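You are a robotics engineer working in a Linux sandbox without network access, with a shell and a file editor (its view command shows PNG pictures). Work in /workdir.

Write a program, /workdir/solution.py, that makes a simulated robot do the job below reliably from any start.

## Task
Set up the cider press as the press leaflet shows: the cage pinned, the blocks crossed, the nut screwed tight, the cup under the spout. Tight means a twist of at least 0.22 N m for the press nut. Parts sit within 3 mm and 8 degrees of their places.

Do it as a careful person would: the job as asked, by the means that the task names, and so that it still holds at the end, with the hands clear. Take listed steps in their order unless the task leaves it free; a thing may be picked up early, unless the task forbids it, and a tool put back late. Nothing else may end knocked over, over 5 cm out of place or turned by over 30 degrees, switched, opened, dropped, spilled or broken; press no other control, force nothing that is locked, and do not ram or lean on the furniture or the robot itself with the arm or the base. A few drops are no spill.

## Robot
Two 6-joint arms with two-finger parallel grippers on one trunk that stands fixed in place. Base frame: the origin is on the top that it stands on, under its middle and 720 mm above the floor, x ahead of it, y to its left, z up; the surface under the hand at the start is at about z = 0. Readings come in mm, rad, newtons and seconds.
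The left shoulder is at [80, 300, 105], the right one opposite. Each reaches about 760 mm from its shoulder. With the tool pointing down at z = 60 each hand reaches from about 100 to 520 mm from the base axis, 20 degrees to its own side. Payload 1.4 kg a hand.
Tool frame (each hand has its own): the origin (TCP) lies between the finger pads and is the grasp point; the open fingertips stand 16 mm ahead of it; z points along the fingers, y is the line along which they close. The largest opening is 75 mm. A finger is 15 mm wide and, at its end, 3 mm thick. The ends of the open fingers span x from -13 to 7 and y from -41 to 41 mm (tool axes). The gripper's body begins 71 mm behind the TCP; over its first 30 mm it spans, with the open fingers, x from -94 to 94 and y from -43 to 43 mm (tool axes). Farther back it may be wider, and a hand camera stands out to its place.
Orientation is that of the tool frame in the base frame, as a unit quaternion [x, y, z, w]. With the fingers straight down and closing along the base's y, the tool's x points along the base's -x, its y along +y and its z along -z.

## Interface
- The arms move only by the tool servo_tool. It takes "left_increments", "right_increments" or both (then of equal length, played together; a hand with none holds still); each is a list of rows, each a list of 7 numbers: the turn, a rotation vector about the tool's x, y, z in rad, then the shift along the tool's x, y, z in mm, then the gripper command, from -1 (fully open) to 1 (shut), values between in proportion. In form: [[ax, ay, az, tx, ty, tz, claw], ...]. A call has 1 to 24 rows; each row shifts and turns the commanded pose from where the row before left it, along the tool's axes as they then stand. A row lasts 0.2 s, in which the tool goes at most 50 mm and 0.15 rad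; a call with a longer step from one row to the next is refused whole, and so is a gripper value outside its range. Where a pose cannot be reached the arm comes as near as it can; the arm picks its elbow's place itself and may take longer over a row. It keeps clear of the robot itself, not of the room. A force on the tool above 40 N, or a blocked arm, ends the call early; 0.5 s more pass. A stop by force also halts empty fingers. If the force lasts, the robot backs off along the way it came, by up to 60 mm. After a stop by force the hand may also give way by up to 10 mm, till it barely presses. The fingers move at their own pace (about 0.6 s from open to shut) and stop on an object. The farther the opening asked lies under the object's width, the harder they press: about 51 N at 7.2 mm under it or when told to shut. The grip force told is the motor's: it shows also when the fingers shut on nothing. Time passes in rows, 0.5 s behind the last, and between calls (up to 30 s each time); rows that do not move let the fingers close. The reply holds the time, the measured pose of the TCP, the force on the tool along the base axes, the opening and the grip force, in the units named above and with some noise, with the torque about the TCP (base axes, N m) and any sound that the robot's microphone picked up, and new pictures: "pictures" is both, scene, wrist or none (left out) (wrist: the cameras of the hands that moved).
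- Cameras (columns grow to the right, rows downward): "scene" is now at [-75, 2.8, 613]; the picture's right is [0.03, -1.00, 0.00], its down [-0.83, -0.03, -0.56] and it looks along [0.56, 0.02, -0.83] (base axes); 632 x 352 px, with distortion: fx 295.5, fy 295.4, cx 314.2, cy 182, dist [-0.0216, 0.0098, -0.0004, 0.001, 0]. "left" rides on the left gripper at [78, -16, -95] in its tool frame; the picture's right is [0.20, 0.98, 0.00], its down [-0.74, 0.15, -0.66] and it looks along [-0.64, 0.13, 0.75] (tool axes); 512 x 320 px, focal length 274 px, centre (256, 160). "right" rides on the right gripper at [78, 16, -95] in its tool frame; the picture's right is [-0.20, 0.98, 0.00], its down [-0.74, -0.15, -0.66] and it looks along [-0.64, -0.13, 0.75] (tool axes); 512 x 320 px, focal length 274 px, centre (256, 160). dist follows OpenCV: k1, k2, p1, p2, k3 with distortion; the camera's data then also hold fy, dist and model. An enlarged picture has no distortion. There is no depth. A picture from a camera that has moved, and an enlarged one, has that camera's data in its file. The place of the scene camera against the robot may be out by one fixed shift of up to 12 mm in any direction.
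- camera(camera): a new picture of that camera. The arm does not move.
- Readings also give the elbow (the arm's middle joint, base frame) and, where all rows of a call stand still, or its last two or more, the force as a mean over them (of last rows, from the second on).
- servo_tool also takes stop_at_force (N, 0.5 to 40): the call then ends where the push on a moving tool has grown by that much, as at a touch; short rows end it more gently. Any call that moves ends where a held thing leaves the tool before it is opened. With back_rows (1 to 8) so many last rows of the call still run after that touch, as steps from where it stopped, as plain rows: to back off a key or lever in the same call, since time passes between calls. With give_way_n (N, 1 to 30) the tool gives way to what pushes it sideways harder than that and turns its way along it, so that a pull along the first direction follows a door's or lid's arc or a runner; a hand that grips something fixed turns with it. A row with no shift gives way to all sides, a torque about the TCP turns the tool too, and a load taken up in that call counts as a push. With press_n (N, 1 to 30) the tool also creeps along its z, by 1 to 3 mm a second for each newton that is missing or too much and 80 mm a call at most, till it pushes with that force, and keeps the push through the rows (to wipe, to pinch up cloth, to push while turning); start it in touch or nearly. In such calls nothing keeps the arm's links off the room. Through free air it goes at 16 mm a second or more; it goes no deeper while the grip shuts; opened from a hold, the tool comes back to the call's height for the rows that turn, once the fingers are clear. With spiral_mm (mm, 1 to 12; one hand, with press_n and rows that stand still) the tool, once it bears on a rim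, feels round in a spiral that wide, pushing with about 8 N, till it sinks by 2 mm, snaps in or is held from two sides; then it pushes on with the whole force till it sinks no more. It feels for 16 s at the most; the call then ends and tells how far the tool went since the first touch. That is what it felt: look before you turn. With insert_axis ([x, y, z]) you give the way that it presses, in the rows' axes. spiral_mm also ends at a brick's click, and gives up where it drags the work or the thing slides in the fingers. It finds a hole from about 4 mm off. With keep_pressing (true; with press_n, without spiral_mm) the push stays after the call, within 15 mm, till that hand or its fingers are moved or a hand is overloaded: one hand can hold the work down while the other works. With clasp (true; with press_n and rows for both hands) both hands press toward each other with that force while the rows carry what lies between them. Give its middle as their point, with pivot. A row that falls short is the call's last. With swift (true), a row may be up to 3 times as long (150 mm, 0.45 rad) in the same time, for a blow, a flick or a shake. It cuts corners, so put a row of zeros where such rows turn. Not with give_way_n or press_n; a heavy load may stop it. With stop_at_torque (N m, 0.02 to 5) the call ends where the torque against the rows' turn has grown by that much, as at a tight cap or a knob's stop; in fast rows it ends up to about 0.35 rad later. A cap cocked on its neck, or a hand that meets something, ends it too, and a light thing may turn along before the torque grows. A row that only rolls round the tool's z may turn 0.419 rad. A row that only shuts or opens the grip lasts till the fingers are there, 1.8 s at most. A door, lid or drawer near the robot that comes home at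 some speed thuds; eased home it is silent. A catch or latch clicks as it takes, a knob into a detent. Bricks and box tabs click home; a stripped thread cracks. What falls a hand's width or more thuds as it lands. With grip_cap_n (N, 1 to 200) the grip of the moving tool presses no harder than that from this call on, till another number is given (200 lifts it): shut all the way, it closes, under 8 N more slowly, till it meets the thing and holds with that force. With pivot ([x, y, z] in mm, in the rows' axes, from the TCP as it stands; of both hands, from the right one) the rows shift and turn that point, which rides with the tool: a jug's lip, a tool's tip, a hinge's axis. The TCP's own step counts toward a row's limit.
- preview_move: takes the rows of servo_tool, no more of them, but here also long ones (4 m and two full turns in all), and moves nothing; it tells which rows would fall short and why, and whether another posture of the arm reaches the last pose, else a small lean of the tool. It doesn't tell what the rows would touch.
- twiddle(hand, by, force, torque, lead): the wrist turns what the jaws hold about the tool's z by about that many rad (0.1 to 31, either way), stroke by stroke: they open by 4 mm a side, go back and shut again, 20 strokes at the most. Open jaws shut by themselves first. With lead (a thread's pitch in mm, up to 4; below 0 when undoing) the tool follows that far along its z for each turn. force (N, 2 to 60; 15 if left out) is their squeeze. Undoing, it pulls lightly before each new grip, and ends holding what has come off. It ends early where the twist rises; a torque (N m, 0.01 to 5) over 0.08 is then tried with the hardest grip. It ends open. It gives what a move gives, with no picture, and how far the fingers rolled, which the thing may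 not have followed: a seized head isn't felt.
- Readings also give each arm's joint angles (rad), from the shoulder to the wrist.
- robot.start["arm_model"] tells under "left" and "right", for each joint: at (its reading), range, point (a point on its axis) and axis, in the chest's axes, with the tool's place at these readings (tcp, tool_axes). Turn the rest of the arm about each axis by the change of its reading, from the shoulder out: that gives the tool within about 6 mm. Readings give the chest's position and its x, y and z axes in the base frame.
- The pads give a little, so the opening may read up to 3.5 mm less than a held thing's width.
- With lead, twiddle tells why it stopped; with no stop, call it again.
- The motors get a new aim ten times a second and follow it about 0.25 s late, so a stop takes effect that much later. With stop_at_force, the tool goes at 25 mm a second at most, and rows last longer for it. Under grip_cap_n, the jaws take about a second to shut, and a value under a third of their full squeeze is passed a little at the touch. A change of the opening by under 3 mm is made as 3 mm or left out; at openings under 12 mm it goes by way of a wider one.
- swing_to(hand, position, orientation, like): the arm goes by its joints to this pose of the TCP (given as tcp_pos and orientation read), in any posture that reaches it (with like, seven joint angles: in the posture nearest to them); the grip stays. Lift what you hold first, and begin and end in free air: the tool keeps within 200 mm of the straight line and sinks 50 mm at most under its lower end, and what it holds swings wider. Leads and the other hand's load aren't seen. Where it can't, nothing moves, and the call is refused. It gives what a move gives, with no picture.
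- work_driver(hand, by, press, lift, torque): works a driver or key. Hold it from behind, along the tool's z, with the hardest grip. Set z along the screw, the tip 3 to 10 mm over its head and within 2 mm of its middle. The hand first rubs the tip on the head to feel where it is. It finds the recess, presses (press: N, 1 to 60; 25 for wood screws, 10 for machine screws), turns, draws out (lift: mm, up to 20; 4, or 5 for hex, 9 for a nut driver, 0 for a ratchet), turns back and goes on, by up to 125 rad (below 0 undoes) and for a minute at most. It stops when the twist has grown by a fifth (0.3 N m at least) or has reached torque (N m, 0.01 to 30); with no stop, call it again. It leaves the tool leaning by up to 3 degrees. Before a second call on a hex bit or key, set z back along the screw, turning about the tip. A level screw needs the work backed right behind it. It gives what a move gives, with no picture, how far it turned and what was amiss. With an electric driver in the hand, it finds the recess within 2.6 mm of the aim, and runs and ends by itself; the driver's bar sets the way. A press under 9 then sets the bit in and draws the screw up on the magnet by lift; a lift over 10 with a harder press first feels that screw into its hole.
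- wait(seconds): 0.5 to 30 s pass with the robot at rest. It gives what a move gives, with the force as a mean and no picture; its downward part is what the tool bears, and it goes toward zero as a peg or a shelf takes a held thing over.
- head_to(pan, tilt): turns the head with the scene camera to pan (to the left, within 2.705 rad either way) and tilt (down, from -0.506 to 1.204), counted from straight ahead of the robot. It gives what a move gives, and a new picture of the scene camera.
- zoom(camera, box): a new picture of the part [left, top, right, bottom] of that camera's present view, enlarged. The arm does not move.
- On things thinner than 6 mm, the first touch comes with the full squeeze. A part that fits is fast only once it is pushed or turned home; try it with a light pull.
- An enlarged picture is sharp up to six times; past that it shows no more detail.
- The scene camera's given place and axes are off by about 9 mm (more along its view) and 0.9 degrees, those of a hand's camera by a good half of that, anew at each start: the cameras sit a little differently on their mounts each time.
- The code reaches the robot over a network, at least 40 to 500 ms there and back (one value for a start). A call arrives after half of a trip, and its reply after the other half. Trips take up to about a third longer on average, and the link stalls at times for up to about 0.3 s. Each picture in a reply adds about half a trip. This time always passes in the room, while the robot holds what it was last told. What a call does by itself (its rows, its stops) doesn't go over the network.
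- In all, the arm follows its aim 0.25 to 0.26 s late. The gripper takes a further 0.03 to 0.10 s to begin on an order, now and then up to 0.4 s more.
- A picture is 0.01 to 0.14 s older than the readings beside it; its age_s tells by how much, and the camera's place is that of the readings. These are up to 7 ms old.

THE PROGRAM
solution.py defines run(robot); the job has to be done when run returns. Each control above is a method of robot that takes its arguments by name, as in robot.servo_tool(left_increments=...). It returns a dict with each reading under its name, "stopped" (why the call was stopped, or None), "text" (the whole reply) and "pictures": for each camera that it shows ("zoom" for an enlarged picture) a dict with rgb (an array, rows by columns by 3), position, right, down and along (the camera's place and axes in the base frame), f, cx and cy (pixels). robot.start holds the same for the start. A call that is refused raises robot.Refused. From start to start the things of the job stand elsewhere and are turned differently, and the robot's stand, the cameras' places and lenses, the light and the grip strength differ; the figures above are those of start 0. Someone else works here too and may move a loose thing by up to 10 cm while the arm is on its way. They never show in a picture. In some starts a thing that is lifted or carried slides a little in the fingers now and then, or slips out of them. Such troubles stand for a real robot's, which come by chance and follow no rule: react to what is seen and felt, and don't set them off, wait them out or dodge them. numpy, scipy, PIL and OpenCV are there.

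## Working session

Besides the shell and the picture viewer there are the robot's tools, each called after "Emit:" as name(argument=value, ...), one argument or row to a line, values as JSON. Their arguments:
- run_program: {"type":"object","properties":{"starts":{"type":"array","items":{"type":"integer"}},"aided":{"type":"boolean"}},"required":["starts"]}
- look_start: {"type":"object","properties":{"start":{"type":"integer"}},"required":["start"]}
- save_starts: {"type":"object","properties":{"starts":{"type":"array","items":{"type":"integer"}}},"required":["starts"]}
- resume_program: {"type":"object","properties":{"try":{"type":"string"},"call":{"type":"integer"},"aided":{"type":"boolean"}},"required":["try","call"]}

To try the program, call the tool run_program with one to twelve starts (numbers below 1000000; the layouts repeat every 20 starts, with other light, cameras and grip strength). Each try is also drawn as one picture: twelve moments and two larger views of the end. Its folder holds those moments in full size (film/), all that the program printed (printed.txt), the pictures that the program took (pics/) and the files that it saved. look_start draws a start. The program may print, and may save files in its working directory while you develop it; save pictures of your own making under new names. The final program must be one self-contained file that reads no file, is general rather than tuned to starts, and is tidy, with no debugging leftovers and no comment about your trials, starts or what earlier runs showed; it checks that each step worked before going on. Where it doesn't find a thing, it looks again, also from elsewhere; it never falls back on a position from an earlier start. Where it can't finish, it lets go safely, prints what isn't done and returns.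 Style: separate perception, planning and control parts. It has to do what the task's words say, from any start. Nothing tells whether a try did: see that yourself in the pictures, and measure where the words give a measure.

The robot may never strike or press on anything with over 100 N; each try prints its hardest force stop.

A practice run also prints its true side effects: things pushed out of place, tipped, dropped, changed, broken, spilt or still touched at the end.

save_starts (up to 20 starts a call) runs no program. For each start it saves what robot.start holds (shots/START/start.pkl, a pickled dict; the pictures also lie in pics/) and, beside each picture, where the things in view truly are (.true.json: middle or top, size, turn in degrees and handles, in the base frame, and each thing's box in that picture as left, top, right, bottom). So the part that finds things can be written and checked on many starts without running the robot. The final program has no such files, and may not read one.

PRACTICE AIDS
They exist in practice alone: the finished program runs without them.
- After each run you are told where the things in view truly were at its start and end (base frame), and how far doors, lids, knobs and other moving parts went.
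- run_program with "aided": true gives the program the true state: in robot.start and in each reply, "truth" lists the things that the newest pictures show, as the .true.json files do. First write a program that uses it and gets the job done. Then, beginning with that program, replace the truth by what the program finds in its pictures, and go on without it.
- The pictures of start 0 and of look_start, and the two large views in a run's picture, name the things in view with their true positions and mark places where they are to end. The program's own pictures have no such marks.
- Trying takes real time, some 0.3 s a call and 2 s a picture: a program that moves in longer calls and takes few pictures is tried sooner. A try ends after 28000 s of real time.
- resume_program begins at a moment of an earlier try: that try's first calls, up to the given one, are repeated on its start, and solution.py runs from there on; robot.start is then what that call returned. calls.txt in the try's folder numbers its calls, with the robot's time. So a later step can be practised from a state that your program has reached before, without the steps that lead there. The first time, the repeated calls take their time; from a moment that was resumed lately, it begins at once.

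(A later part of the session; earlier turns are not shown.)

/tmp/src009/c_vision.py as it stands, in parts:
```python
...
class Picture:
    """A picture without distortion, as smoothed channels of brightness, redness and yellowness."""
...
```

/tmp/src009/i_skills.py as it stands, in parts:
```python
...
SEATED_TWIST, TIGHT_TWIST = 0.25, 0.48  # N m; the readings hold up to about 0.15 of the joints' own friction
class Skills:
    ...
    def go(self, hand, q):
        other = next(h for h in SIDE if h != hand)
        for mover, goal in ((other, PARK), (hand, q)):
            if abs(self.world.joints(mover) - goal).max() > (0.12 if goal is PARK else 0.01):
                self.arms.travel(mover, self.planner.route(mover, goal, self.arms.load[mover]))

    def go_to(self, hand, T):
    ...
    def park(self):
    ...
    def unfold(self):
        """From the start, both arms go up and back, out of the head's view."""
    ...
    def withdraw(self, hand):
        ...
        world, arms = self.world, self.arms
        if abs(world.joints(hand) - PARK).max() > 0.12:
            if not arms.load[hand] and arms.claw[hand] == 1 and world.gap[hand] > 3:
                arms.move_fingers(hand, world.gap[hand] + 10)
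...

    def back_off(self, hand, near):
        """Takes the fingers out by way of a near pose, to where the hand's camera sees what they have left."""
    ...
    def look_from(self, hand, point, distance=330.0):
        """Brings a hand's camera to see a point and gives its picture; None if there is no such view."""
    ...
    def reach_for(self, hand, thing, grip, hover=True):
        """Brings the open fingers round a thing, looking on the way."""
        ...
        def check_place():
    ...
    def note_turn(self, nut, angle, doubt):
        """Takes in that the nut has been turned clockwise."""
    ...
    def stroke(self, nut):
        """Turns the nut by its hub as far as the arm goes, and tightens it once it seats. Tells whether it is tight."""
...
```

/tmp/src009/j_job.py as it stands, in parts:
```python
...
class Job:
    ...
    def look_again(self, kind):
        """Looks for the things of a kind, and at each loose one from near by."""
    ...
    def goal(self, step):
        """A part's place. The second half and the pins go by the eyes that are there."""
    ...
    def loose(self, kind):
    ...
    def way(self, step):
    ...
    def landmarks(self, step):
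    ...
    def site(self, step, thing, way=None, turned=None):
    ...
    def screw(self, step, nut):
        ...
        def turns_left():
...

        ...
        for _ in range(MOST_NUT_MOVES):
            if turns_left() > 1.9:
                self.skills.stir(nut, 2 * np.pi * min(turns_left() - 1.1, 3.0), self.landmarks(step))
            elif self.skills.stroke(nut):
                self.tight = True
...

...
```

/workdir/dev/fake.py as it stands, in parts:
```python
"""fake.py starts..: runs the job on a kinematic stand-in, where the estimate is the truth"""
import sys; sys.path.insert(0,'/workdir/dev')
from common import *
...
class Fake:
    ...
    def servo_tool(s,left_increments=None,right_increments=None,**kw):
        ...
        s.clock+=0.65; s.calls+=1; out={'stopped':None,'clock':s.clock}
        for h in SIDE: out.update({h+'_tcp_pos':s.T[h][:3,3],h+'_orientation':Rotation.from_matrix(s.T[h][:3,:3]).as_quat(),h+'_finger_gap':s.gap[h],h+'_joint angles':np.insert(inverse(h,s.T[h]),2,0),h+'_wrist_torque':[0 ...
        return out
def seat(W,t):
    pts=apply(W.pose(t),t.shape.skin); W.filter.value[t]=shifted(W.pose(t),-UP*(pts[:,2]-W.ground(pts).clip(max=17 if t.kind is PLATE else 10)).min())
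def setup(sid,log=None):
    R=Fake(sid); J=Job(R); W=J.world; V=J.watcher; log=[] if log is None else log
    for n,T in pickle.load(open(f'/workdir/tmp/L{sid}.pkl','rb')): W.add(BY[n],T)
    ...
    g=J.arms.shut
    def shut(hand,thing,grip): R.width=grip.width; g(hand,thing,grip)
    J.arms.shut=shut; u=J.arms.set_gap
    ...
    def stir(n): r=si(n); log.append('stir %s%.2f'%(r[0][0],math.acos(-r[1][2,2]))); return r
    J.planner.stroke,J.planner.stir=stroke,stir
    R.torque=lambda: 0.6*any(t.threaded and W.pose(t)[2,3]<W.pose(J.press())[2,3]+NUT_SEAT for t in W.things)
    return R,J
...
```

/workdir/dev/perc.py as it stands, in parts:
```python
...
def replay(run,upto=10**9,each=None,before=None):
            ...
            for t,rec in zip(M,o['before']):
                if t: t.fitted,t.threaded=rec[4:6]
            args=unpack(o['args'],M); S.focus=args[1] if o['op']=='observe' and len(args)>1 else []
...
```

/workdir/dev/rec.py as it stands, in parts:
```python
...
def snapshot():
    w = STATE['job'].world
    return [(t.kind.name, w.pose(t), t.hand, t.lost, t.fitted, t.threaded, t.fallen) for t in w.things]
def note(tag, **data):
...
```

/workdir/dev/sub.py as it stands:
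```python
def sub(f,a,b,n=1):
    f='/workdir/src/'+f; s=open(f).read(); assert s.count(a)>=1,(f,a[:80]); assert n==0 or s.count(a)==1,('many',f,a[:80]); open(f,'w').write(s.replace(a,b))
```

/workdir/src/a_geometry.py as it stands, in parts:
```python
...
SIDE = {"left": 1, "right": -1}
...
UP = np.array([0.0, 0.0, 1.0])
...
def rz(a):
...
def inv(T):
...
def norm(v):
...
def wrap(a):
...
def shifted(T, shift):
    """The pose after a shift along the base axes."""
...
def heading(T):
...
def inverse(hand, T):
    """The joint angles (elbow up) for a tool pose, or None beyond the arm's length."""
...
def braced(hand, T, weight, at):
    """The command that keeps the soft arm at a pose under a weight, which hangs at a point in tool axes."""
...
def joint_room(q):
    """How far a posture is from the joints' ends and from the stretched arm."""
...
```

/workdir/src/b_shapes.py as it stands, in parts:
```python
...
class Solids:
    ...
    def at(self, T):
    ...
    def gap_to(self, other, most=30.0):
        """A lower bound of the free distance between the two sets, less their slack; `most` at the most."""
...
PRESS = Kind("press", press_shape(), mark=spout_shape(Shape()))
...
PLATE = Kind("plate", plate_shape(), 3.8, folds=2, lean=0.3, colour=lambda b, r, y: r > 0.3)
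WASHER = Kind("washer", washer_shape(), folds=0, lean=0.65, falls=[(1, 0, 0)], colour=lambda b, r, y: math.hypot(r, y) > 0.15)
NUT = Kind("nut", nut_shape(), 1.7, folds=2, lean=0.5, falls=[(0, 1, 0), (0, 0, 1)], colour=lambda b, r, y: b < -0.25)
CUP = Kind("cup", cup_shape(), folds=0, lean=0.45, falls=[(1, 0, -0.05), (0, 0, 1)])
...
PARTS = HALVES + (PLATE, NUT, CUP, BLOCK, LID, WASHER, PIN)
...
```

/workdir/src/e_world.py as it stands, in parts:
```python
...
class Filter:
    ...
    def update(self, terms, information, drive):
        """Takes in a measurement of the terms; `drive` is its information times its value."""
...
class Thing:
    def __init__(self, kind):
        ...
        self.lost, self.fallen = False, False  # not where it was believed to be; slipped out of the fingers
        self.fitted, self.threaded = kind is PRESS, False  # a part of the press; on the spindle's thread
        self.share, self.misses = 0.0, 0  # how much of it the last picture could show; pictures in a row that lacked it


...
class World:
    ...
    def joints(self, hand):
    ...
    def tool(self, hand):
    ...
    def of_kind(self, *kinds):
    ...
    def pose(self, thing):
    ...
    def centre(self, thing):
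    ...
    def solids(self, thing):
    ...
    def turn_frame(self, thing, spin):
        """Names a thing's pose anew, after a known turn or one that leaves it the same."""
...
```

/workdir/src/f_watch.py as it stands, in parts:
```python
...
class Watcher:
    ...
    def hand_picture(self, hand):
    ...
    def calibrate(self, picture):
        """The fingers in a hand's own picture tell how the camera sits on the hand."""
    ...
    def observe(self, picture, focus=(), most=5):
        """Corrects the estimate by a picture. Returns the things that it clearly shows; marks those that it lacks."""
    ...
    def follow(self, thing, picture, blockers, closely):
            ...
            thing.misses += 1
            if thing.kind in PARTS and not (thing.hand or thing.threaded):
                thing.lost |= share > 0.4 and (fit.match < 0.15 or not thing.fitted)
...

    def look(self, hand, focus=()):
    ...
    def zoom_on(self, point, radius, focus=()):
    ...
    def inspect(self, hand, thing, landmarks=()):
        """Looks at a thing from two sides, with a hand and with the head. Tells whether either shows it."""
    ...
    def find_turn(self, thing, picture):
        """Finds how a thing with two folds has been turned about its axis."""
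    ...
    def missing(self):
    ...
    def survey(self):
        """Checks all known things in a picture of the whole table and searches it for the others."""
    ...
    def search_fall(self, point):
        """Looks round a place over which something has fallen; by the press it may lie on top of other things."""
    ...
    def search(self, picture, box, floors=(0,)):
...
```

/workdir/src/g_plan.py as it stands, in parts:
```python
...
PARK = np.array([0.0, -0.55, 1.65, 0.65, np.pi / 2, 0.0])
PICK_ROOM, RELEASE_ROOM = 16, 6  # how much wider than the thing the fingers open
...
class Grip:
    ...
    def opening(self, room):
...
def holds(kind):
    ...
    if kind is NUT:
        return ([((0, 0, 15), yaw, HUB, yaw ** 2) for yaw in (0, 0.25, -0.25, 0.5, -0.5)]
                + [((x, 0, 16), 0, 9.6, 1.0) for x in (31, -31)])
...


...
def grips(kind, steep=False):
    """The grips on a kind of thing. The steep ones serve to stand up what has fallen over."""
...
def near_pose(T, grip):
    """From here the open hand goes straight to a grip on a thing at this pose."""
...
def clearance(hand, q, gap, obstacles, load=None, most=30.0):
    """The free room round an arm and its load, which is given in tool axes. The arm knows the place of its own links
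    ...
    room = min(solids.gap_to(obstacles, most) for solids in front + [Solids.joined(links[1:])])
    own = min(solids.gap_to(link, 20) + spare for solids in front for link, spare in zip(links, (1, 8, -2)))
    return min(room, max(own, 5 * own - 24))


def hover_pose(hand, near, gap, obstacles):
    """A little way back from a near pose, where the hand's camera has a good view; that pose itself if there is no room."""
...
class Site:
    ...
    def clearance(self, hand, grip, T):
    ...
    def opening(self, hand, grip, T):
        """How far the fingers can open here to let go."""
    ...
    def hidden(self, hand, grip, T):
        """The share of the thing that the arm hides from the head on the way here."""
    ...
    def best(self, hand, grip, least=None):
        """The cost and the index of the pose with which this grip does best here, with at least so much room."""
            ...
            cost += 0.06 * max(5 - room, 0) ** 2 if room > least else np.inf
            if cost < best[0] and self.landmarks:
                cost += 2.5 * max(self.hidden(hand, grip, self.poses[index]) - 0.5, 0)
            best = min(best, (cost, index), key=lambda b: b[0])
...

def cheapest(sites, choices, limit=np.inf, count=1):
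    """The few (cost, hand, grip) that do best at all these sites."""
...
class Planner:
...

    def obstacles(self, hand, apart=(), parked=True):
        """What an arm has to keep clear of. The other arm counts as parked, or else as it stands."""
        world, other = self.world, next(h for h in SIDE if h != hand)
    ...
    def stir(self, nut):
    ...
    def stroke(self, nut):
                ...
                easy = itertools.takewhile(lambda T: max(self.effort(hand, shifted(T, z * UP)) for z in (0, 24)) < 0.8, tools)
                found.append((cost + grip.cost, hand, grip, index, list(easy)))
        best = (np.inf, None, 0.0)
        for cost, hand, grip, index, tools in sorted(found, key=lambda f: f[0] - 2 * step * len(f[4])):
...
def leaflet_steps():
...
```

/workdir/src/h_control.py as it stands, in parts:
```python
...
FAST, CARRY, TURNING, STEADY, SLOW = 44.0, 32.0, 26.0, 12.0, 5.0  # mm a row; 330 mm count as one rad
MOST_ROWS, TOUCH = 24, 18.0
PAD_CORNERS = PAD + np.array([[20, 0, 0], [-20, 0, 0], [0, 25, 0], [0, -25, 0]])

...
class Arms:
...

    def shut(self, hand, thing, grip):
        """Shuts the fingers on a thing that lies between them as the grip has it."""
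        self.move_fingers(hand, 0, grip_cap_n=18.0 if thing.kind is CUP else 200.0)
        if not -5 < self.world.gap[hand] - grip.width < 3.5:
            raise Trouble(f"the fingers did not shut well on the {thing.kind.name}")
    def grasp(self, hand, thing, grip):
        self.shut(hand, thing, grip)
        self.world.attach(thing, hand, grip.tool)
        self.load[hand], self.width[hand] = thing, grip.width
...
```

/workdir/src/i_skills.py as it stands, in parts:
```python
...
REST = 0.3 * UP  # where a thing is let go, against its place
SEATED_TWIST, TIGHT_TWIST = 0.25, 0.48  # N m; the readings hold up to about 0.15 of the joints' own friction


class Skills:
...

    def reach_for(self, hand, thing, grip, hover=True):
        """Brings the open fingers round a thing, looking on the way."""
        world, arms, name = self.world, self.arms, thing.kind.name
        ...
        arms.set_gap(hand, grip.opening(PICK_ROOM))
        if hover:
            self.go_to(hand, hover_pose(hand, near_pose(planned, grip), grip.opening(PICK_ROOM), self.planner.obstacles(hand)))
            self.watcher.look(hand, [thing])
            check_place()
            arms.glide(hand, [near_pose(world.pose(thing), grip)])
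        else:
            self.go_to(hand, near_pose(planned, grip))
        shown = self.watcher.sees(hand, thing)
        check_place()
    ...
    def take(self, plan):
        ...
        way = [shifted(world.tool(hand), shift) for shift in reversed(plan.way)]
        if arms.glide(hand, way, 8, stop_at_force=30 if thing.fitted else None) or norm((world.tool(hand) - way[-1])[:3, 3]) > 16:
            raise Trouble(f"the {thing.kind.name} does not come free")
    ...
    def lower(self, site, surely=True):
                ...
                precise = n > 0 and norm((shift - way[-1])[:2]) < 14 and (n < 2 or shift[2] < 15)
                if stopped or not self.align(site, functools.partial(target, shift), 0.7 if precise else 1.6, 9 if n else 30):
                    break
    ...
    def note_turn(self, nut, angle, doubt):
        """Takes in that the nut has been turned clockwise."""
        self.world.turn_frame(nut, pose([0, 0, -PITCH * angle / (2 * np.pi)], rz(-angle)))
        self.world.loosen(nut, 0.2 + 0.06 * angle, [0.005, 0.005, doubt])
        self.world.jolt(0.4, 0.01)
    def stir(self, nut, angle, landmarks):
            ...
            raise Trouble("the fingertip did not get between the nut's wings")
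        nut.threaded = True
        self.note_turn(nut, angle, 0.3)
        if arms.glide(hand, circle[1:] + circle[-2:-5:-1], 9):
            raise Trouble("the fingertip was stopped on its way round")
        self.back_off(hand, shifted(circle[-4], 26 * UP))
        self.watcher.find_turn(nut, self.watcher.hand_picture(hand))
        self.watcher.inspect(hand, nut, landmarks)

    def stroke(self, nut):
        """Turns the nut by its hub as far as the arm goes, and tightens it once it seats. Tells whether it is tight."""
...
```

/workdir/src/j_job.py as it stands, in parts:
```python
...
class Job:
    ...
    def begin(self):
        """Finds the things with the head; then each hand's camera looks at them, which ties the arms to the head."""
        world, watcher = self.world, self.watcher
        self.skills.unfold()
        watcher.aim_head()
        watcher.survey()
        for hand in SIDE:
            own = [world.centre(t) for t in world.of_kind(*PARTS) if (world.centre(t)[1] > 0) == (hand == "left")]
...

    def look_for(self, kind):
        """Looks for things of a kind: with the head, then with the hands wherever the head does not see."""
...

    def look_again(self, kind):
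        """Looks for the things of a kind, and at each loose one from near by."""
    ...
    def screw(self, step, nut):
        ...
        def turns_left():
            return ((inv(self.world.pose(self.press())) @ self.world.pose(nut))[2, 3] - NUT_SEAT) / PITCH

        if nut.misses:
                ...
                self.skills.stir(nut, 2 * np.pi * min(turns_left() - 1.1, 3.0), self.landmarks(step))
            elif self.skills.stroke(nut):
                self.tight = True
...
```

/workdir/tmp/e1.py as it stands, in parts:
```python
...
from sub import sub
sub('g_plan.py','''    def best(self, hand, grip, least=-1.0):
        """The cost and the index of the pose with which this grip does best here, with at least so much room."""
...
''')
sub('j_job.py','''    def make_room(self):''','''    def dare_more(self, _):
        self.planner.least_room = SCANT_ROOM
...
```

```bash
cd /workdir; export OMP_NUM_THREADS=1 OPENBLAS_NUM_THREADS=1; cat > /tmp/ed2.py <<'EOF'
import sys; sys.path.insert(0,'/workdir/dev')
from sub import sub
sub('i_skills.py','''SEATED_TWIST, TIGHT_TWIST = 0.25, 0.48  # N m; the readings hold up to about 0.15 of the joints' own friction
''','''SEATED_TWIST, MOST_TWIST = 0.25, 0.7  # N m; the readings hold up to about 0.2 of the joints' own friction
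HUB_SQUEEZE = 46.0  # N; with this the pads slip round the nut's hub at about twice the twist that is asked
''')
sub('h_control.py','''    def shut(self, hand, thing, grip):
        """Shuts the fingers on a thing that lies between them as the grip has it."""
        self.move_fingers(hand, 0, grip_cap_n=18.0 if thing.kind is CUP else 200.0)
''','''    def shut(self, hand, thing, grip, squeeze):
        """Shuts the fingers on a thing that lies between them as the grip has it."""
        self.move_fingers(hand, 0, grip_cap_n=squeeze)
''')
sub('h_control.py','''        self.shut(hand, thing, grip)
''','''        self.shut(hand, thing, grip, CUP_SQUEEZE if thing.kind is CUP else FULL_SQUEEZE)
''')
sub('h_control.py','''MOST_ROWS, TOUCH = 24, 18.0
''','''MOST_ROWS = 24
TOUCH, CUP_SQUEEZE, FULL_SQUEEZE = 18.0, 18.0, 200.0  # N
''')
sub('i_skills.py','''    def reach_for(self, hand, thing, grip, hover=True):
''','''    def reach_for(self, hand, thing, grip):
''')
sub('i_skills.py','''        if hover:
            self.go_to(hand, hover_pose(hand, near_pose(planned, grip), grip.opening(PICK_ROOM), self.planner.obstacles(hand)))
            self.watcher.look(hand, [thing])
            check_place()
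            arms.glide(hand, [near_pose(world.pose(thing), grip)])
        else:
            self.go_to(hand, near_pose(planned, grip))
''','''        self.go_to(hand, hover_pose(hand, near_pose(planned, grip), grip.opening(PICK_ROOM), self.planner.obstacles(hand)))
        self.watcher.look(hand, [thing])
        check_place()
        arms.glide(hand, [near_pose(world.pose(thing), grip)])
''')
sub('i_skills.py','way[-1])[:3, 3]) > 16:','way[-1])[:3, 3]) > 20:')
sub('i_skills.py','0.7 if precise else 1.6, 9 if n else 30):','0.85 if precise else 1.6, 9 if n else 30):')
s=open('/workdir/src/i_skills.py').read(); a=s.index('    def stroke(self, nut):')
s=s[:a]+'''    def stroke(self, nut, landmarks):
        """Turns the nut by its hub as far as the arm goes. Where the twist rises it goes on slowly, until the nut stays
        behind while the pads slip round it. Tells whether it is tight."""
        world, arms, (hand, grip, spin, angle) = self.world, self.arms, self.planner.stroke(nut)
        world.turn_frame(nut, spin)
        self.reach_for(hand, nut, grip)
        arms.shut(hand, nut, grip, HUB_SQUEEZE)
        nut.threaded, first, twists = True, world.tool(hand), [0.0]

        def turned():
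            return -wrap(heading(world.tool(hand) @ inv(first)) + angle / 2) + angle / 2

        def turn(by, pace, **options):
            axis, T = pose(world.pose(nut)[:3, 3]), world.tool(hand)
            arc = [axis @ pose([0, 0, -PITCH * a / (2 * np.pi)], rz(-a)) @ inv(axis) @ T for a in np.linspace(0, by, round(8 * by) + 2)]
            return arms.glide(hand, arc[1:], pace, **options)

        if turn(angle, TURNING, stop_at_torque=SEATED_TWIST) or arms.twist(hand) > SEATED_TWIST:
            while len(twists) < 15 and twists[-1] < MOST_TWIST and turned() < angle + 0.05:
                turn(0.03, SLOW)
                twists.append(arms.twist(hand))
        self.note_turn(nut, turned(), 0.05)
        unslipped = heading(world.pose(nut))
        arms.move_fingers(hand, grip.opening(PICK_ROOM))
        self.back_off(hand, shifted(world.tool(hand), 28 * UP))
        shown = self.find_nut(hand, nut, landmarks)
        slip = wrap(2 * (heading(world.pose(nut)) - unslipped)) / 2
        return max(twists) > MOST_TWIST or (shown and max(twists) > 0.3 and 0.16 < slip < 0.7)

    def find_nut(self, hand, nut, landmarks):
        """Looks how the nut stands after it has been turned. Tells whether it shows."""
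        picture = self.watcher.hand_picture(hand)
        self.watcher.find_turn(nut, picture)
        focus = [*landmarks, nut]
        return nut in self.watcher.observe(picture, focus) + self.watcher.zoom_on(self.world.centre(nut), 65, focus)
'''
open('/workdir/src/i_skills.py','w').write(s)
sub('i_skills.py','''        self.watcher.find_turn(nut, self.watcher.hand_picture(hand))
        self.watcher.inspect(hand, nut, landmarks)
''','''        self.find_nut(hand, nut, landmarks)
''')
sub('i_skills.py','''        self.world.turn_frame(nut, pose([0, 0, -PITCH * angle / (2 * np.pi)], rz(-angle)))
''','''        nut.threaded, nut.turns = True, nut.turns + angle / (2 * np.pi)
        self.world.turn_frame(nut, pose([0, 0, -PITCH * angle / (2 * np.pi)], rz(-angle)))
''')
sub('i_skills.py','''        nut.threaded = True
        self.note_turn(nut, angle, 0.3)
''','''        self.note_turn(nut, angle, 0.3)
''')
sub('i_skills.py','''        nut.threaded, first, twists = True, world.tool(hand), [0.0]
''','''        first, twists = world.tool(hand), [0.0]
''')
sub('e_world.py','''        self.fitted, self.threaded = kind is PRESS, False  # a part of the press; on the spindle's thread
''','''        self.fitted, self.turns = kind is PRESS, 0.0  # a part of the press; how far it has been screwed on
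''')
sub('f_watch.py','thing.threaded','thing.turns')
sub('i_skills.py','''        nut.threaded, nut.turns = True, nut.turns + angle / (2 * np.pi)
''','''        nut.turns += angle / (2 * np.pi)
''')
sub('j_job.py','thing.threaded','thing.turns')
sub('j_job.py','''            return ((inv(self.world.pose(self.press())) @ self.world.pose(nut))[2, 3] - NUT_SEAT) / PITCH
''','''            height = (inv(self.world.pose(self.press())) @ self.world.pose(nut))[2, 3]
            return (min(height, THREAD_START - PITCH * nut.turns) - NUT_SEAT) / PITCH
''')
sub('j_job.py','elif self.skills.stroke(nut):','elif self.skills.stroke(nut, self.landmarks(step)):')
sub('j_job.py','''        world, watcher = self.world, self.watcher
        self.skills.unfold()
''','''        world, watcher = self.world, self.watcher
        for hand in SIDE:
            watcher.calibrate(Picture(self.arms.readings["pictures"][hand], hand))
        self.skills.unfold()
''')
s=open('/workdir/src/j_job.py').read(); a=s.index('    def look_for(self, kind):'); b=s.index('    def look_again(')
s=s[:a].rstrip('\n')+'''
        self.look_round(PRESS, *PARTS)

    def look_round(self, *kinds):
        """While things of these kinds are missing, the hands look wherever the head does not see."""
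        watcher, tried = self.watcher, []
        while set(kinds) & set(watcher.missing()) and len(tried) < 12:
            spots = np.array([p for p in watcher.unseen if all(norm(p - other) > 90 for other in tried)])
            if not len(spots):
                return
            point = spots[(np.linalg.norm(spots[:, None] - spots, axis=-1) < 110).sum(1).argmax()]
            tried.append(point)
            if picture := self.skills.look_from("left" if point[1] > 0 else "right", point):
                watcher.observe(picture)
                watcher.search(picture, (point[:2] - 150, point[:2] + 150))

    def look_for(self, kind):
        """Looks for things of a kind on the table, and also on the press if one has fallen."""
        self.skills.park()
        self.watcher.survey()
        for press in self.world.of_kind(PRESS) if kind in self.watcher.fallen and kind in self.watcher.missing() else ():
            self.watcher.search_fall(self.world.centre(press))
        self.look_round(kind)

'''+s[b:]
open('/workdir/src/j_job.py','w').write(s)
EOF
python3 /tmp/ed2.py; sed -i 's/t.threaded/t.turns/' dev/rec.py dev/fake.py; sed -i 's/t.fitted,t.threaded=/t.fitted,t.turns=/' dev/perc.py
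python3 - <<'EOF'
s=open('/workdir/dev/fake.py').read()
s=s.replace("def shut(hand,thing,grip): R.width=grip.width; g(hand,thing,grip)","def shut(hand,thing,grip,sq): R.width=grip.width; g(hand,thing,grip,sq)")
s=s.replace("R.torque=lambda: 0.6*","R.torque=lambda: 0.8*")
s=s.replace("    J.planner.stroke,J.planner.stir=stroke,stir\n","""    J.planner.stroke,J.planner.stir=stroke,stir; vw=J.planner.view
    def view(h,p,d=330.): q=vw(h,p,d); log.append('v'+h[0]+'-'*(q is None)); return q
    J.planner.view=view
""")
open('/workdir/dev/fake.py','w').write(s)
EOF
cat > dev/ways.py <<'EOF'
from fake import *
S=leaflet_steps()
for n,st in enumerate(S):
    O=[('press',PRESS.shape.solids)]+[(s.name[4:14],s.kind.shape.solids.at(s.place)) for s in S[:n]]; way=np.vstack([st.way,[0,0,.3]]); out=[]
    for a,b in zip(way,way[1:]):
        g=min((st.kind.shape.solids.at(st.place@pose(a+(b-a)*t)).gap_to(o),nm,t) for t in np.linspace(0,1,11) for nm,o in O); out.append('%.1f %s@%.1f'%g)
    print(st.name,out)
EOF
python3 dev/ways.py; (python3 dev/fake.py 0 2 3 4 6 8 9 16 > tmp/f1.txt 2>&1 & python3 dev/fake.py 1 10 11 12 14 17 18 19 > tmp/f2.txt 2>&1; wait); cat tmp/f1.txt tmp/f2.txt | cut -c1-330
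```

```text
the low-eyed cage half ['5.1 press@0.5', '4.5 press@1.0', '2.0 press@1.0', '0.8 press@1.0']
the high-eyed cage half ['5.1 press@0.5', '4.5 press@1.0', '2.0 press@1.0', '0.8 press@1.0']
the far locking pin ['3.9 high-eyed @1.0', '-10.8 high-eyed @1.0', '-10.8 high-eyed @0.8']
the locking pin by the spout ['3.9 high-eyed @1.0', '-10.8 high-eyed @1.0', '-10.8 high-eyed @0.8']
the far lid ['1.6 press@1.0', '1.6 press@0.0', '0.3 press@1.0']
the near lid ['1.6 press@1.0', '1.6 press@0.0', '0.3 press@1.0']
the left lower block ['10.8 low-eyed c@1.0', '4.0 far lid@1.0', '0.3 far lid@1.0']
the right lower block ['10.8 high-eyed @1.0', '4.0 far lid@1.0', '0.3 far lid@1.0']
the far upper block ['13.4 press@1.0', '4.0 left lower@1.0', '0.3 left lower@1.0']
the near upper block ['13.4 press@1.0', '4.0 left lower@1.0', '0.3 left lower@1.0']
the thrust plate ['1.3 press@1.0', '-12.7 press@1.0', '-30.3 press@0.8', '-30.3 press@0.0']
the washer ['1.3 press@1.0', '-10.7 press@1.0', '-23.1 press@0.9', '-23.1 press@0.0']
the press nut ['1.2 press@1.0', '-8.3 press@1.0', '-14.0 press@1.0']
the cup ['16.2 press@0.0', '3.7 press@0.5', '3.7 press@0.0']
The press is set up.
0 clock 893 calls 310 pics 282 cpu 32 vl vl vr vr high:l2.5 via lid:r2.8 via bloc:r3.8 stir r0.45 stir r0.45 r95 r60 l103 r77 l103 r77 l103 r77 cup:l2.4 via
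The press is set up.
2 clock 863 calls 305 pics 283 cpu 41 vl vl vr vr low-:l2.8 high:l2.5 via lid:r2.6 bloc:r3.9 bloc:r4.6 via bloc:r2.7 vr- stir r0.45 stir r0.45 r95 r60 l69 r95 l69 r103 l77 r103 l77
The press is set up.
3 clock 924 calls 329 pics 307 cpu 38 vl vl vr vr plat:r4.5 via high:l2.5 via lid:r2.6 lid:r2.4 via bloc:r3.5 bloc:r4.5 via bloc:r3.2 via stir r0.45 stir r0.45 r95 r60 l69 r95 l69 r103 l77 r103 l77
The press is set up.
4 clock 842 calls 305 pics 285 cpu 57 vl vl vr vr high:l2.5 via lid:r2.6 bloc:r4.7 via bloc:r2.7 bloc:r4.6 via bloc:r2.7 stir r0.45 stir r0.45 r95 r60 l69 r95 l69 r103 l77 r103 l77
The press is set up.
6 clock 794 calls 279 pics 259 cpu 36 vl vl vr vr high:l2.5 via bloc:r3.6 bloc:r4.1 stir r0.45 stir r0.45 r112 l95 r112 l95 r95 l103 r77
Trouble: no washer is found within reach.
Trouble: no washer is found within reach.
Trouble: no washer is found within reach.
Not done: the washer, the press nut, the cup.
8 clock 561 calls 198 pics 203 cpu 68 vl vl vr vr low-:l4.6 via high:l2.5 via lid:r2.6 bloc:r4.7 via bloc:r2.6 bloc:r4.4 via bloc:r3.2 vl vl vl
The press is set up.
9 clock 849 calls 305 pics 282 cpu 48 vl vl vr vr high:l2.5 via lid:r2.6 bloc:r4.2 bloc:r4.4 via bloc:r2.5 vr plat:r2.6 stir r0.45 stir r0.45 r95 r60 l86 r95 l86 r95 l86 r95 l86
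The press is set up.
16 clock 842 calls 300 pics 277 cpu 54 vl vl vr vr high:l2.5 via lid:r3.0 via lid:r2.5 via bloc:r3.1 bloc:r3.0 bloc:r5.1 stir r0.45 stir r0.45 r112 l95 r112 l95 r95 l103 r77
The press is set up.
1 clock 861 calls 308 pics 287 cpu 47 vl vl vr vr high:l2.5 via lid:r2.6 bloc:r4.7 via bloc:r2.6 bloc:r4.2 via bloc:r2.7 stir r0.45 stir r0.45 r95 r60 l69 r95 l69 r103 l77 r103 l77
Trouble: the plate does not come free.
Trouble: the plate does not come free.
Trouble: the plate does not come free.
Not done: the thrust plate, the washer, the press nut, the cup.
10 clock 546 calls 200 pics 193 cpu 39 vl vl vr vr high:l2.5 via lid:r2.3 via bloc:r4.4 bloc:r4.3 via bloc:r3.2 plat:l4.0 via plat:l4.0 via plat:l4.0 via
Trouble: the plate does not come free.
Trouble: the plate does not come free.
Trouble: the plate does not come free.
Not done: the thrust plate, the washer, the press nut, the cup.
11 clock 499 calls 185 pics 172 cpu 40 vl vl vr vr high:l2.5 via lid:r2.6 bloc:r3.2 bloc:r3.1 vr- bloc:r5.3
The press is set up.
12 clock 935 calls 332 pics 307 cpu 59 vl vl vr vr high:l2.5 via lid:r2.4 via bloc:r4.6 bloc:r4.5 via bloc:r4.5 via plat:r3.2 via stir r0.45 stir r0.45 r95 r60 l69 r95 l69 r103 l77 r103 l77
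The press is set up.
14 clock 917 calls 323 pics 302 cpu 60 vl vl vr vr high:l2.5 via bloc:r4.8 via bloc:r2.7 bloc:r4.6 via bloc:r3.3 via vr stir r0.45 stir r0.45 r95 r60 l69 r95 l69 r103 l77 r103 l77
The press is set up.
17 clock 884 calls 320 pics 296 cpu 59 vl vl vr vr low-:l3.0 via high:l2.5 via bloc:r4.7 via bloc:r2.6 bloc:r4.3 via bloc:r2.7 stir r0.45 stir r0.45 r95 r60 l69 r95 l69 r103 l77 r103 l77
The press is set up.
18 clock 834 calls 298 pics 278 cpu 35 vl vl vr vr high:l2.5 via lid:r2.6 bloc:r4.6 bloc:r4.4 via bloc:r2.7 stir r0.45 stir r0.45 r95 r60 l69 r95 l69 r103 l77 r103 l77
The press is set up.
19 clock 902 calls 319 pics 296 cpu 48 vl vl vr vr high:l2.5 via lid:r2.6 lid:r2.3 via bloc:r3.2 bloc:r4.2 via bloc:r3.3 via stir r0.45 stir r0.45 r95 r60 l69 r95 l69 r103 l77 r103 l77
```

```bash
cd /workdir; export OMP_NUM_THREADS=1 OPENBLAS_NUM_THREADS=1; cat > /tmp/ed3.py <<'EOF'
import sys; sys.path.insert(0,'/workdir/dev')
from sub import sub
sub('g_plan.py','zip(links, (1, 8, -2))','zip(links, (1, 10, -2))')
sub('g_plan.py','for yaw in (0, 0.25, -0.25, 0.5, -0.5)]','for yaw in (0, 0.25, -0.25, 0.5)]')
sub('g_plan.py','''                found.append((cost + grip.cost, hand, grip, index, list(easy)))
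''','''                found.append((cost + grip.cost + 0.8 * self.parked(hand), hand, grip, index, list(easy)))
''')
sub('g_plan.py','''    def obstacles(self, hand, apart=(), parked=True):
''','''    def parked(self, hand):
        return abs(self.world.joints(hand) - PARK).max() < 0.12

    def obstacles(self, hand, apart=(), parked=True):
''')
sub('i_skills.py','''        for mover, goal in ((other, PARK), (hand, q)):
            if abs(self.world.joints(mover) - goal).max() > (0.12 if goal is PARK else 0.01):
''','''        for mover, goal in ((other, PARK), (hand, q)):
            if not self.planner.parked(mover) if goal is PARK else abs(self.world.joints(mover) - goal).max() > 0.01:
''')
sub('i_skills.py','''        if abs(world.joints(hand) - PARK).max() > 0.12:
''','''        if not self.planner.parked(hand):
''')
sub('j_job.py','''            if turns_left() > 1.9:
                self.skills.stir(nut, 2 * np.pi * min(turns_left() - 1.1, 3.0), self.landmarks(step))
''','''            if turns_left() > 1.5:
                self.skills.stir(nut, 2 * np.pi * min(turns_left() - 0.85, 3.0), self.landmarks(step))
''')
s=open('/workdir/dev/fake.py').read()
s=s.replace("""        for h in SIDE: out.update({h+'_tcp_pos':s.T[h][:3,3],h+'_orientation':Rotation.from_matrix(s.T[h][:3,:3]).as_quat(),h+'_finger_gap':s.gap[h],h+'_joint angles':np.insert(inverse(h,s.T[h]),2,0),""",
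"""        for h in SIDE:
            T=s.T[h]
            for _ in range(4): T=T@inv(braced(h,T,*s.J.arms.borne[h]))@s.T[h]
            out.update({h+'_tcp_pos':T[:3,3],h+'_orientation':Rotation.from_matrix(T[:3,:3]).as_quat(),h+'_finger_gap':s.gap[h],h+'_joint angles':np.insert(inverse(h,T),2,0),""")
s=s.replace("J=Job(R); W=","J=R.J=Job(R); W=")
open('/workdir/dev/fake.py','w').write(s)
EOF
python3 /tmp/ed3.py; cat > dev/places.py <<'EOF'
from fake import *
for sid in map(int,sys.argv[1:]):
    R,J=setup(sid); W,P=J.world,J.planner; print(sid,v if 0 else W.pose(J.press())[:2,3])
    for st in J.steps:
        t=J.loose(st.kind)[0]; site=J.site(st,t); line=''
        for hand in SIDE:
            for cost,h,g in cheapest([site],[(hand,g) for g in grips(st.kind)]):
                T=site.poses[site.best(h,g)[1]]; tool=T@g.tool
                line+=' | %s %.1f lean %2.0f>%4.0f room %4.1f jr %.2f hid %.2f'%(h[0],cost,np.degrees(math.acos(-tool[2,2])),np.degrees(math.atan2(tool[1,2],tool[0,2])),site.clearance(h,g,T),min(joint_room(inverse(h,shifted(tool,s))) for s in site.way),site.hidden(h,g,T))
        print('%-12s'%st.name[4:16],line); W.filter.value[t]=J.goal(st)
EOF
python3 dev/places.py 0 1 6; python3 dev/plan2.py 8
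```

```text
0 [ 240.86 -104.76]
low-eyed cag  | l 0.8 lean 24> -20 room  3.5 jr 0.12 hid 0.28 | r 1.2 lean 18>  40 room  3.9 jr 0.14 hid 0.63
high-eyed ca  | l 2.6 lean 30> -60 room  2.0 jr 0.24 hid 0.76 | r 0.6 lean 24>  20 room  3.5 jr 0.23 hid 0.04
far locking   | l 0.5 lean 36> -60 room  3.6 jr 0.42 hid 0.33 | r 0.1 lean 24>  15 room  4.6 jr 0.22 hid 0.13
locking pin   | l 0.3 lean 30> -90 room  3.9 jr 0.33 hid 0.51 | r 0.2 lean 24>  60 room  4.2 jr 0.19 hid 0.48
far lid       | l 1.0 lean 48>-120 room  3.4 jr 0.19 hid 0.31 | r 1.7 lean 24>  90 room  1.1 jr 0.09 hid 0.28
near lid      | l 1.3 lean 48> -60 room  3.4 jr 0.92 hid 0.74 | r 1.0 lean 42>  30 room  3.1 jr 0.47 hid 0.66
left lower b  | l 2.8 lean 48>  -0 room  4.2 jr 0.18 hid 1.00 | r 2.4 lean 18>   0 room  4.2 jr 0.13 hid 1.00
right lower   | r 2.7 lean 48>  -0 room  4.2 jr 0.33 hid 1.00
far upper bl  | l 1.1 lean 36> -90 room  4.2 jr 0.41 hid 0.29 | r 1.1 lean 24>  90 room  4.0 jr 0.13 hid 0.26
near upper b  | l 1.1 lean 36> -90 room  4.2 jr 0.53 hid 0.34 | r 1.1 lean 36>  90 room  4.2 jr 0.23 hid 0.31
thrust plate  | l 6.7 lean 48>  -0 room  0.1 jr 0.03 hid 0.88 | r 1.2 lean 36>  -0 room  4.2 jr 0.12 hid 0.72
washer        | l 1.5 lean 36> -45 room  1.2 jr 0.31 hid 0.61 | r 1.3 lean 30>  15 room  1.2 jr 0.15 hid 0.56
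press nut     | l 0.7 lean 36> -45 room  4.8 jr 0.27 hid 0.60 | r 0.4 lean 36>  75 room  4.8 jr 0.25 hid 0.54
cup           | l 2.7 lean  6>-135 room  0.1 jr 0.17 hid 0.98 | r 0.6 lean 24>  30 room  3.1 jr 0.31 hid 0.44
1 [ 291.13 -155.07]
low-eyed cag  | l 1.5 lean 30> -20 room  2.0 jr 0.12 hid 0.48 | r 0.9 lean 24>  40 room  3.5 jr 0.27 hid 0.49
high-eyed ca  | r 0.5 lean 24>   0 room  3.5 jr 0.23 hid 0.06
far locking   | l 0.8 lean 48> -60 room  3.3 jr 0.42 hid 0.34 | r 0.1 lean 24>  15 room  4.6 jr 0.24 hid 0.13
locking pin   | l 0.5 lean 36> -60 room  3.6 jr 0.41 hid 0.48 | r 0.2 lean 30>  30 room  4.6 jr 0.24 hid 0.38
far lid       | r 1.7 lean 24>  90 room  1.1 jr 0.09 hid 0.26
near lid      | l 1.0 lean 48> -60 room  3.4 jr 0.90 hid 0.61 | r 0.7 lean 42>  15 room  4.0 jr 0.48 hid 0.56
left lower b  | l 2.8 lean 48>   0 room  4.2 jr 0.17 hid 0.97 | r 2.6 lean 48>   0 room  3.9 jr 0.54 hid 0.97
right lower   | r 2.1 lean 48>   0 room  4.2 jr 0.60 hid 0.80
far upper bl  | l 1.3 lean 48> -90 room  4.0 jr 0.55 hid 0.26 | r 1.4 lean 36>  90 room  4.0 jr 0.11 hid 0.34
near upper b  | l 1.1 lean 36> -90 room  4.2 jr 0.43 hid 0.29 | r 2.0 lean 48>  90 room  4.0 jr 0.09 hid 0.37
thrust plate  | r 0.7 lean 30>   0 room  4.2 jr 0.16 hid 0.63
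washer        | l 1.8 lean 42> -45 room  1.2 jr 0.19 hid 0.58 | r 1.1 lean 30>  15 room  1.2 jr 0.23 hid 0.47
press nut     | l 0.9 lean 42> -60 room  4.8 jr 0.22 hid 0.62 | r 0.2 lean 30>  30 room  4.8 jr 0.23 hid 0.47
cup           | l 1.8 lean 36> -15 room  3.3 jr 0.30 hid 1.00 | r 1.6 lean  6> -45 room  3.0 jr 0.19 hid 1.00
6 [ 291.07 -104.36]
low-eyed cag  | l 1.0 lean 24> -20 room  3.5 jr 0.10 hid 0.17 | r 1.1 lean 24>  40 room  3.5 jr 0.27 hid 0.60
high-eyed ca  | l 2.7 lean 30> -60 room  2.0 jr 0.14 hid 0.73 | r 0.5 lean 24>  -0 room  3.5 jr 0.21 hid 0.09
far locking   | l 0.6 lean 42> -45 room  3.4 jr 0.47 hid 0.30 | r 0.1 lean 24>  15 room  4.6 jr 0.21 hid 0.12
locking pin   | l 0.3 lean 30> -75 room  3.9 jr 0.33 hid 0.45 | r 0.2 lean 24>  60 room  4.2 jr 0.22 hid 0.40
far lid       | r 1.4 lean 24>  90 room  1.1 jr 0.16 hid 0.30
near lid      | l 1.0 lean 48> -60 room  3.4 jr 0.94 hid 0.63 | r 0.8 lean 48>  60 room  3.4 jr 0.72 hid 0.53
left lower b  | l 2.7 lean 48>  -0 room  4.2 jr 0.33 hid 1.00 | r 2.9 lean 42>  -0 room  2.8 jr 0.41 hid 1.00
right lower   | r 2.6 lean 48>  -0 room  4.2 jr 0.57 hid 0.97
far upper bl  | l 1.2 lean 42> -90 room  4.2 jr 0.48 hid 0.29 | r 1.2 lean 30>  90 room  4.0 jr 0.18 hid 0.29
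near upper b  | l 1.1 lean 36> -90 room  4.2 jr 0.48 hid 0.29 | r 1.1 lean 36>  90 room  4.2 jr 0.22 hid 0.29
thrust plate  | l 3.5 lean 48>  -0 room  1.2 jr 0.12 hid 1.00 | r 1.1 lean 36>  -0 room  4.2 jr 0.23 hid 0.74
washer        | l 1.5 lean 36> -45 room  1.2 jr 0.29 hid 0.56 | r 1.1 lean 30>  15 room  1.2 jr 0.22 hid 0.39
press nut     | l 0.6 lean 36> -45 room  4.8 jr 0.24 hid 0.54 | r 0.2 lean 30>  30 room  4.8 jr 0.24 hid 0.50
cup           | l 2.4 lean 36> -15 room  1.5 jr 0.42 hid 1.00 | r 1.0 lean 36>  30 room  3.3 jr 0.15 hid 0.31
   NO PLAN the washer [179. 272.  14.] tilt 36
      pick reach 262, ok {}, best ['r -2 grip:fing-cage ', 'r -2 grip:fing-cage ', 'l -8 near:self01']
      place reach 57, ok {'r': 46, 'l': 11}, best ['r 2 grip:fing-plate', 'r 2 grip:fing-plate', 'r 2 grip:fing-plate']
8 {1s} low- via(l4.6) high via(l2.5) lid r2.6 bloc via(r4.7) bloc r2.6 [16s] bloc via(r4.4) bloc r3.2
```

```bash
cd /workdir; export OMP_NUM_THREADS=1 OPENBLAS_NUM_THREADS=1; cat > /tmp/ed4.py <<'EOF'
import sys; sys.path.insert(0,'/workdir/dev')
from sub import sub
sub('g_plan.py','''            if cost < best[0] and self.landmarks:
                cost += 2.5 * max(''','''            if cost < best[0] and self.landmarks and self.thing.kind in (PLATE, WASHER, NUT, CUP):
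                cost += 2 * max(''')
EOF
python3 /tmp/ed4.py; (python3 dev/fake.py 8 0 2 14  > tmp/f1.txt 2>&1 & python3 dev/fake.py 10 11 9 3 > tmp/f2.txt 2>&1; wait); cat tmp/f1.txt tmp/f2.txt | cut -c1-330; python3 dev/show.py 009_start10 505 524 | cut -c1-200
```

```text
Trouble: no washer is found within reach.
Trouble: no washer is found within reach.
Trouble: no washer is found within reach.
Not done: the washer, the press nut, the cup.
8 clock 552 calls 193 pics 199 cpu 49 vl vl vr vr low-:l4.2 via high:l2.5 via lid:r2.6 bloc:r3.5 via bloc:r3.4 via bloc:r3.2 vl vl vl
The press is set up.
0 clock 814 calls 277 pics 253 cpu 28 vl vl vr vr lid:r2.2 via bloc:r2.6 stir r0.45 stir r0.45 r60 l103 r77 l103 r77 l103 r77
Traceback (most recent call last):
  File "/workdir/dev/fake.py", line 59, in <module>
    log=[]; R,J=setup(sid,log); t=time.process_time(); J.run(); print(sid,'clock %.0f calls %d pics %d cpu %.0f'%(R.clock,R.calls,R.pics,time.process_time()-t),' '.join(log),flush=True)
                                                       ~~~~~^^
  File "/workdir/dev/../src/j_job.py", line 269, in run
    action = None if action() is False else self.advance
                     ~~~~~~^^
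  File "/workdir/dev/../src/j_job.py", line 246, in advance
    self.do(step)
    ~~~~~~~^^^^^^
  File "/workdir/dev/../src/j_job.py", line 209, in do
    return self.screw(step, thing)
           ~~~~~~~~~~^^^^^^^^^^^^^
  File "/workdir/dev/../src/j_job.py", line 200, in screw
    elif self.skills.stroke(nut, self.landmarks(step)):
         ~~~~~~~~~~~~~~~~~~^^^^^^^^^^^^^^^^^^^^^^^^^^^
  File "/workdir/dev/../src/i_skills.py", line 251, in stroke
    self.back_off(hand, shifted(world.tool(hand), 28 * UP))
    ~~~~~~~~~~~~~^^^^^^^^^^^^^^^^^^^^^^^^^^^^^^^^^^^^^^^^^^
  File "/workdir/dev/../src/i_skills.py", line 52, in back_off
    self.arms.glide(hand, [near, hover], 9)
    ~~~~~~~~~~~~~~~^^^^^^^^^^^^^^^^^^^^^^^^
  File "/workdir/dev/../src/h_control.py", line 79, in glide
    return self.follow(hand, [(self.world.pose_to_read(hand, T), pace) for T in poses], **options)
           ~~~~~~~~~~~^^^^^^^^^^^^^^^^^^^^^^^^^^^^^^^^^^^^^^^^^^^^^^^^^^^^^^^^^^^^^^^^^^^^^^^^^^^^
  File "/workdir/dev/../src/h_control.py", line 67, in follow
    if self.play(hand, [start] + poses, **options):
       ~~~~~~~~~^^^^^^^^^^^^^^^^^^^^^^^^^^^^^^^^^^
  File "/workdir/dev/../src/h_control.py", line 50, in play
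    self.readings = self.robot.servo_tool(**{hand + "_increments": rows}, **options)
                    ~~~~~~~~~~~~~~~~~~~~~^^^^^^^^^^^^^^^^^^^^^^^^^^^^^^^^^^^^^^^^^^^
  File "/workdir/dev/fake.py", line 18, in servo_tool
    s.T[h]=moved(s.T[h],np.array(r[3:6]+r[:3])); q=inverse(h,s.T[h]); assert joint_room(q)>-0.01,(h,q)
                                                                             ^^^^^^^^^^^^^^^^^^^
AssertionError: ('left', array([ 0.93,  0.76,  0.43,  1.39,  0.91, -0.78]))
The press is set up.
10 clock 844 calls 296 pics 280 cpu 38 vl vl vr vr high:l2.5 via lid:r2.2 via bloc:r3.5 bloc:r3.5 via bloc:r3.2 plat:l4.0 via stir r0.45 stir r0.45 l77 r95 l86 r95 l86 r95 l86
The press is set up.
11 clock 742 calls 262 pics 244 cpu 39 vl vl vr vr lid:r2.6 bloc:r3.8 stir r0.45 stir r0.45 r60 l86 r95 l95 r86 l95 r86
Traceback (most recent call last):
  File "/workdir/dev/fake.py", line 59, in <module>
    log=[]; R,J=setup(sid,log); t=time.process_time(); J.run(); print(sid,'clock %.0f calls %d pics %d cpu %.0f'%(R.clock,R.calls,R.pics,time.process_time()-t),' '.join(log),flush=True)
                                                       ~~~~~^^
  File "/workdir/dev/../src/j_job.py", line 269, in run
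    action = None if action() is False else self.advance
                     ~~~~~~^^
  File "/workdir/dev/../src/j_job.py", line 246, in advance
    self.do(step)
    ~~~~~~~^^^^^^
  File "/workdir/dev/../src/j_job.py", line 209, in do
    return self.screw(step, thing)
           ~~~~~~~~~~^^^^^^^^^^^^^
  File "/workdir/dev/../src/j_job.py", line 200, in screw
    elif self.skills.stroke(nut, self.landmarks(step)):
         ~~~~~~~~~~~~~~~~~~^^^^^^^^^^^^^^^^^^^^^^^^^^^
  File "/workdir/dev/../src/i_skills.py", line 251, in stroke
    self.back_off(hand, shifted(world.tool(hand), 28 * UP))
    ~~~~~~~~~~~~~^^^^^^^^^^^^^^^^^^^^^^^^^^^^^^^^^^^^^^^^^^
  File "/workdir/dev/../src/i_skills.py", line 52, in back_off
    self.arms.glide(hand, [near, hover], 9)
    ~~~~~~~~~~~~~~~^^^^^^^^^^^^^^^^^^^^^^^^
  File "/workdir/dev/../src/h_control.py", line 79, in glide
    return self.follow(hand, [(self.world.pose_to_read(hand, T), pace) for T in poses], **options)
           ~~~~~~~~~~~^^^^^^^^^^^^^^^^^^^^^^^^^^^^^^^^^^^^^^^^^^^^^^^^^^^^^^^^^^^^^^^^^^^^^^^^^^^^
  File "/workdir/dev/../src/h_control.py", line 67, in follow
    if self.play(hand, [start] + poses, **options):
       ~~~~~~~~~^^^^^^^^^^^^^^^^^^^^^^^^^^^^^^^^^^
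  File "/workdir/dev/../src/h_control.py", line 50, in play
    self.readings = self.robot.servo_tool(**{hand + "_increments": rows}, **options)
                    ~~~~~~~~~~~~~~~~~~~~~^^^^^^^^^^^^^^^^^^^^^^^^^^^^^^^^^^^^^^^^^^^
  File "/workdir/dev/fake.py", line 18, in servo_tool
    s.T[h]=moved(s.T[h],np.array(r[3:6]+r[:3])); q=inverse(h,s.T[h]); assert joint_room(q)>-0.01,(h,q)
                                                                             ^^^^^^^^^^^^^^^^^^^
AssertionError: ('left', array([ 0.93,  0.73,  0.48,  1.38,  0.91, -0.78]))
505 camera pres (-4.1 -0.2 0.9) bloc* (-3.9 -0.0 0.0)
506 zoom pres (-4.1 -0.2 0.9) bloc* (-3.9 -0.0 0.1) 
 506>let_go block
507 t590 r n1 d0.0 (324.6 -168.9 165.9) F(1 -0 0) g38.1 
508 t593 r n8 d41.9 (324.9 -180.7 206.9) F(-1 1 -1) g38.1 
509 camera pres (-4.1 -0.2 0.9) bloc (-3.9 -0.2 -0.1)
510 zoom pres (-4.1 -0.2 0.9) bloc (-3.9 -0.1 -0.2) 
 510>do near upper block
 510>take block right 2.7
511 t596 r n9 d210.1 (344.2 -354.5 91.8) F(1 0 1) g38.1 
512 camera bloc (-3.7 -0.2 -1.1)
513 t598 r n6 d42.3 (342.9 -334.3 55.5) F(-0 1 1) g38.1 
514 camera bloc (-3.6 0.1 -1.2)
515 t600 r n2 d4.1 (342.4 -329.6 53.7) F(1 -1 -0) g38.1 
516 t601 r n2 d3.3 (344.5 -329.7 55.0) F(0 0 -0) g38.1 
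517 t603 r n7 d22.5 (346.6 -330.8 36.6) F(-1 1 1) g38.1 stop_at_f=18.0 
518 t604 r n2 d4.6 (344.5 -330.6 32.6) F(0 1 1) g38.1 
519 t605 r n1 d0.0 (344.9 -329.8 32.8) F(-1 -1 1) g21.1 grip_cap_=200.0 
520 t606 r n6 d29.8 (343.5 -329.5 57.3) F(2 0 -2) g21.1 stop_at_f=None 
521 camera bloc* (-3.3 -0.4 -1.6)
 521>lower 
 521!lower block cannot be put down as it is held
 521>recover 
 521>withdraw left
 521>withdraw right
522 t608 r n6 d39.8 (344.3 -330.1 97.2) F(0 -0 -1) g21.1 
 522>set_down block
 522>lower 
523 t609 r n2 d34.4 (345.2 -330.1 68.2) F(1 -1 2) g21.1 
524 camera bloc* (-3.9 0.4 -1.7) t1/1
```

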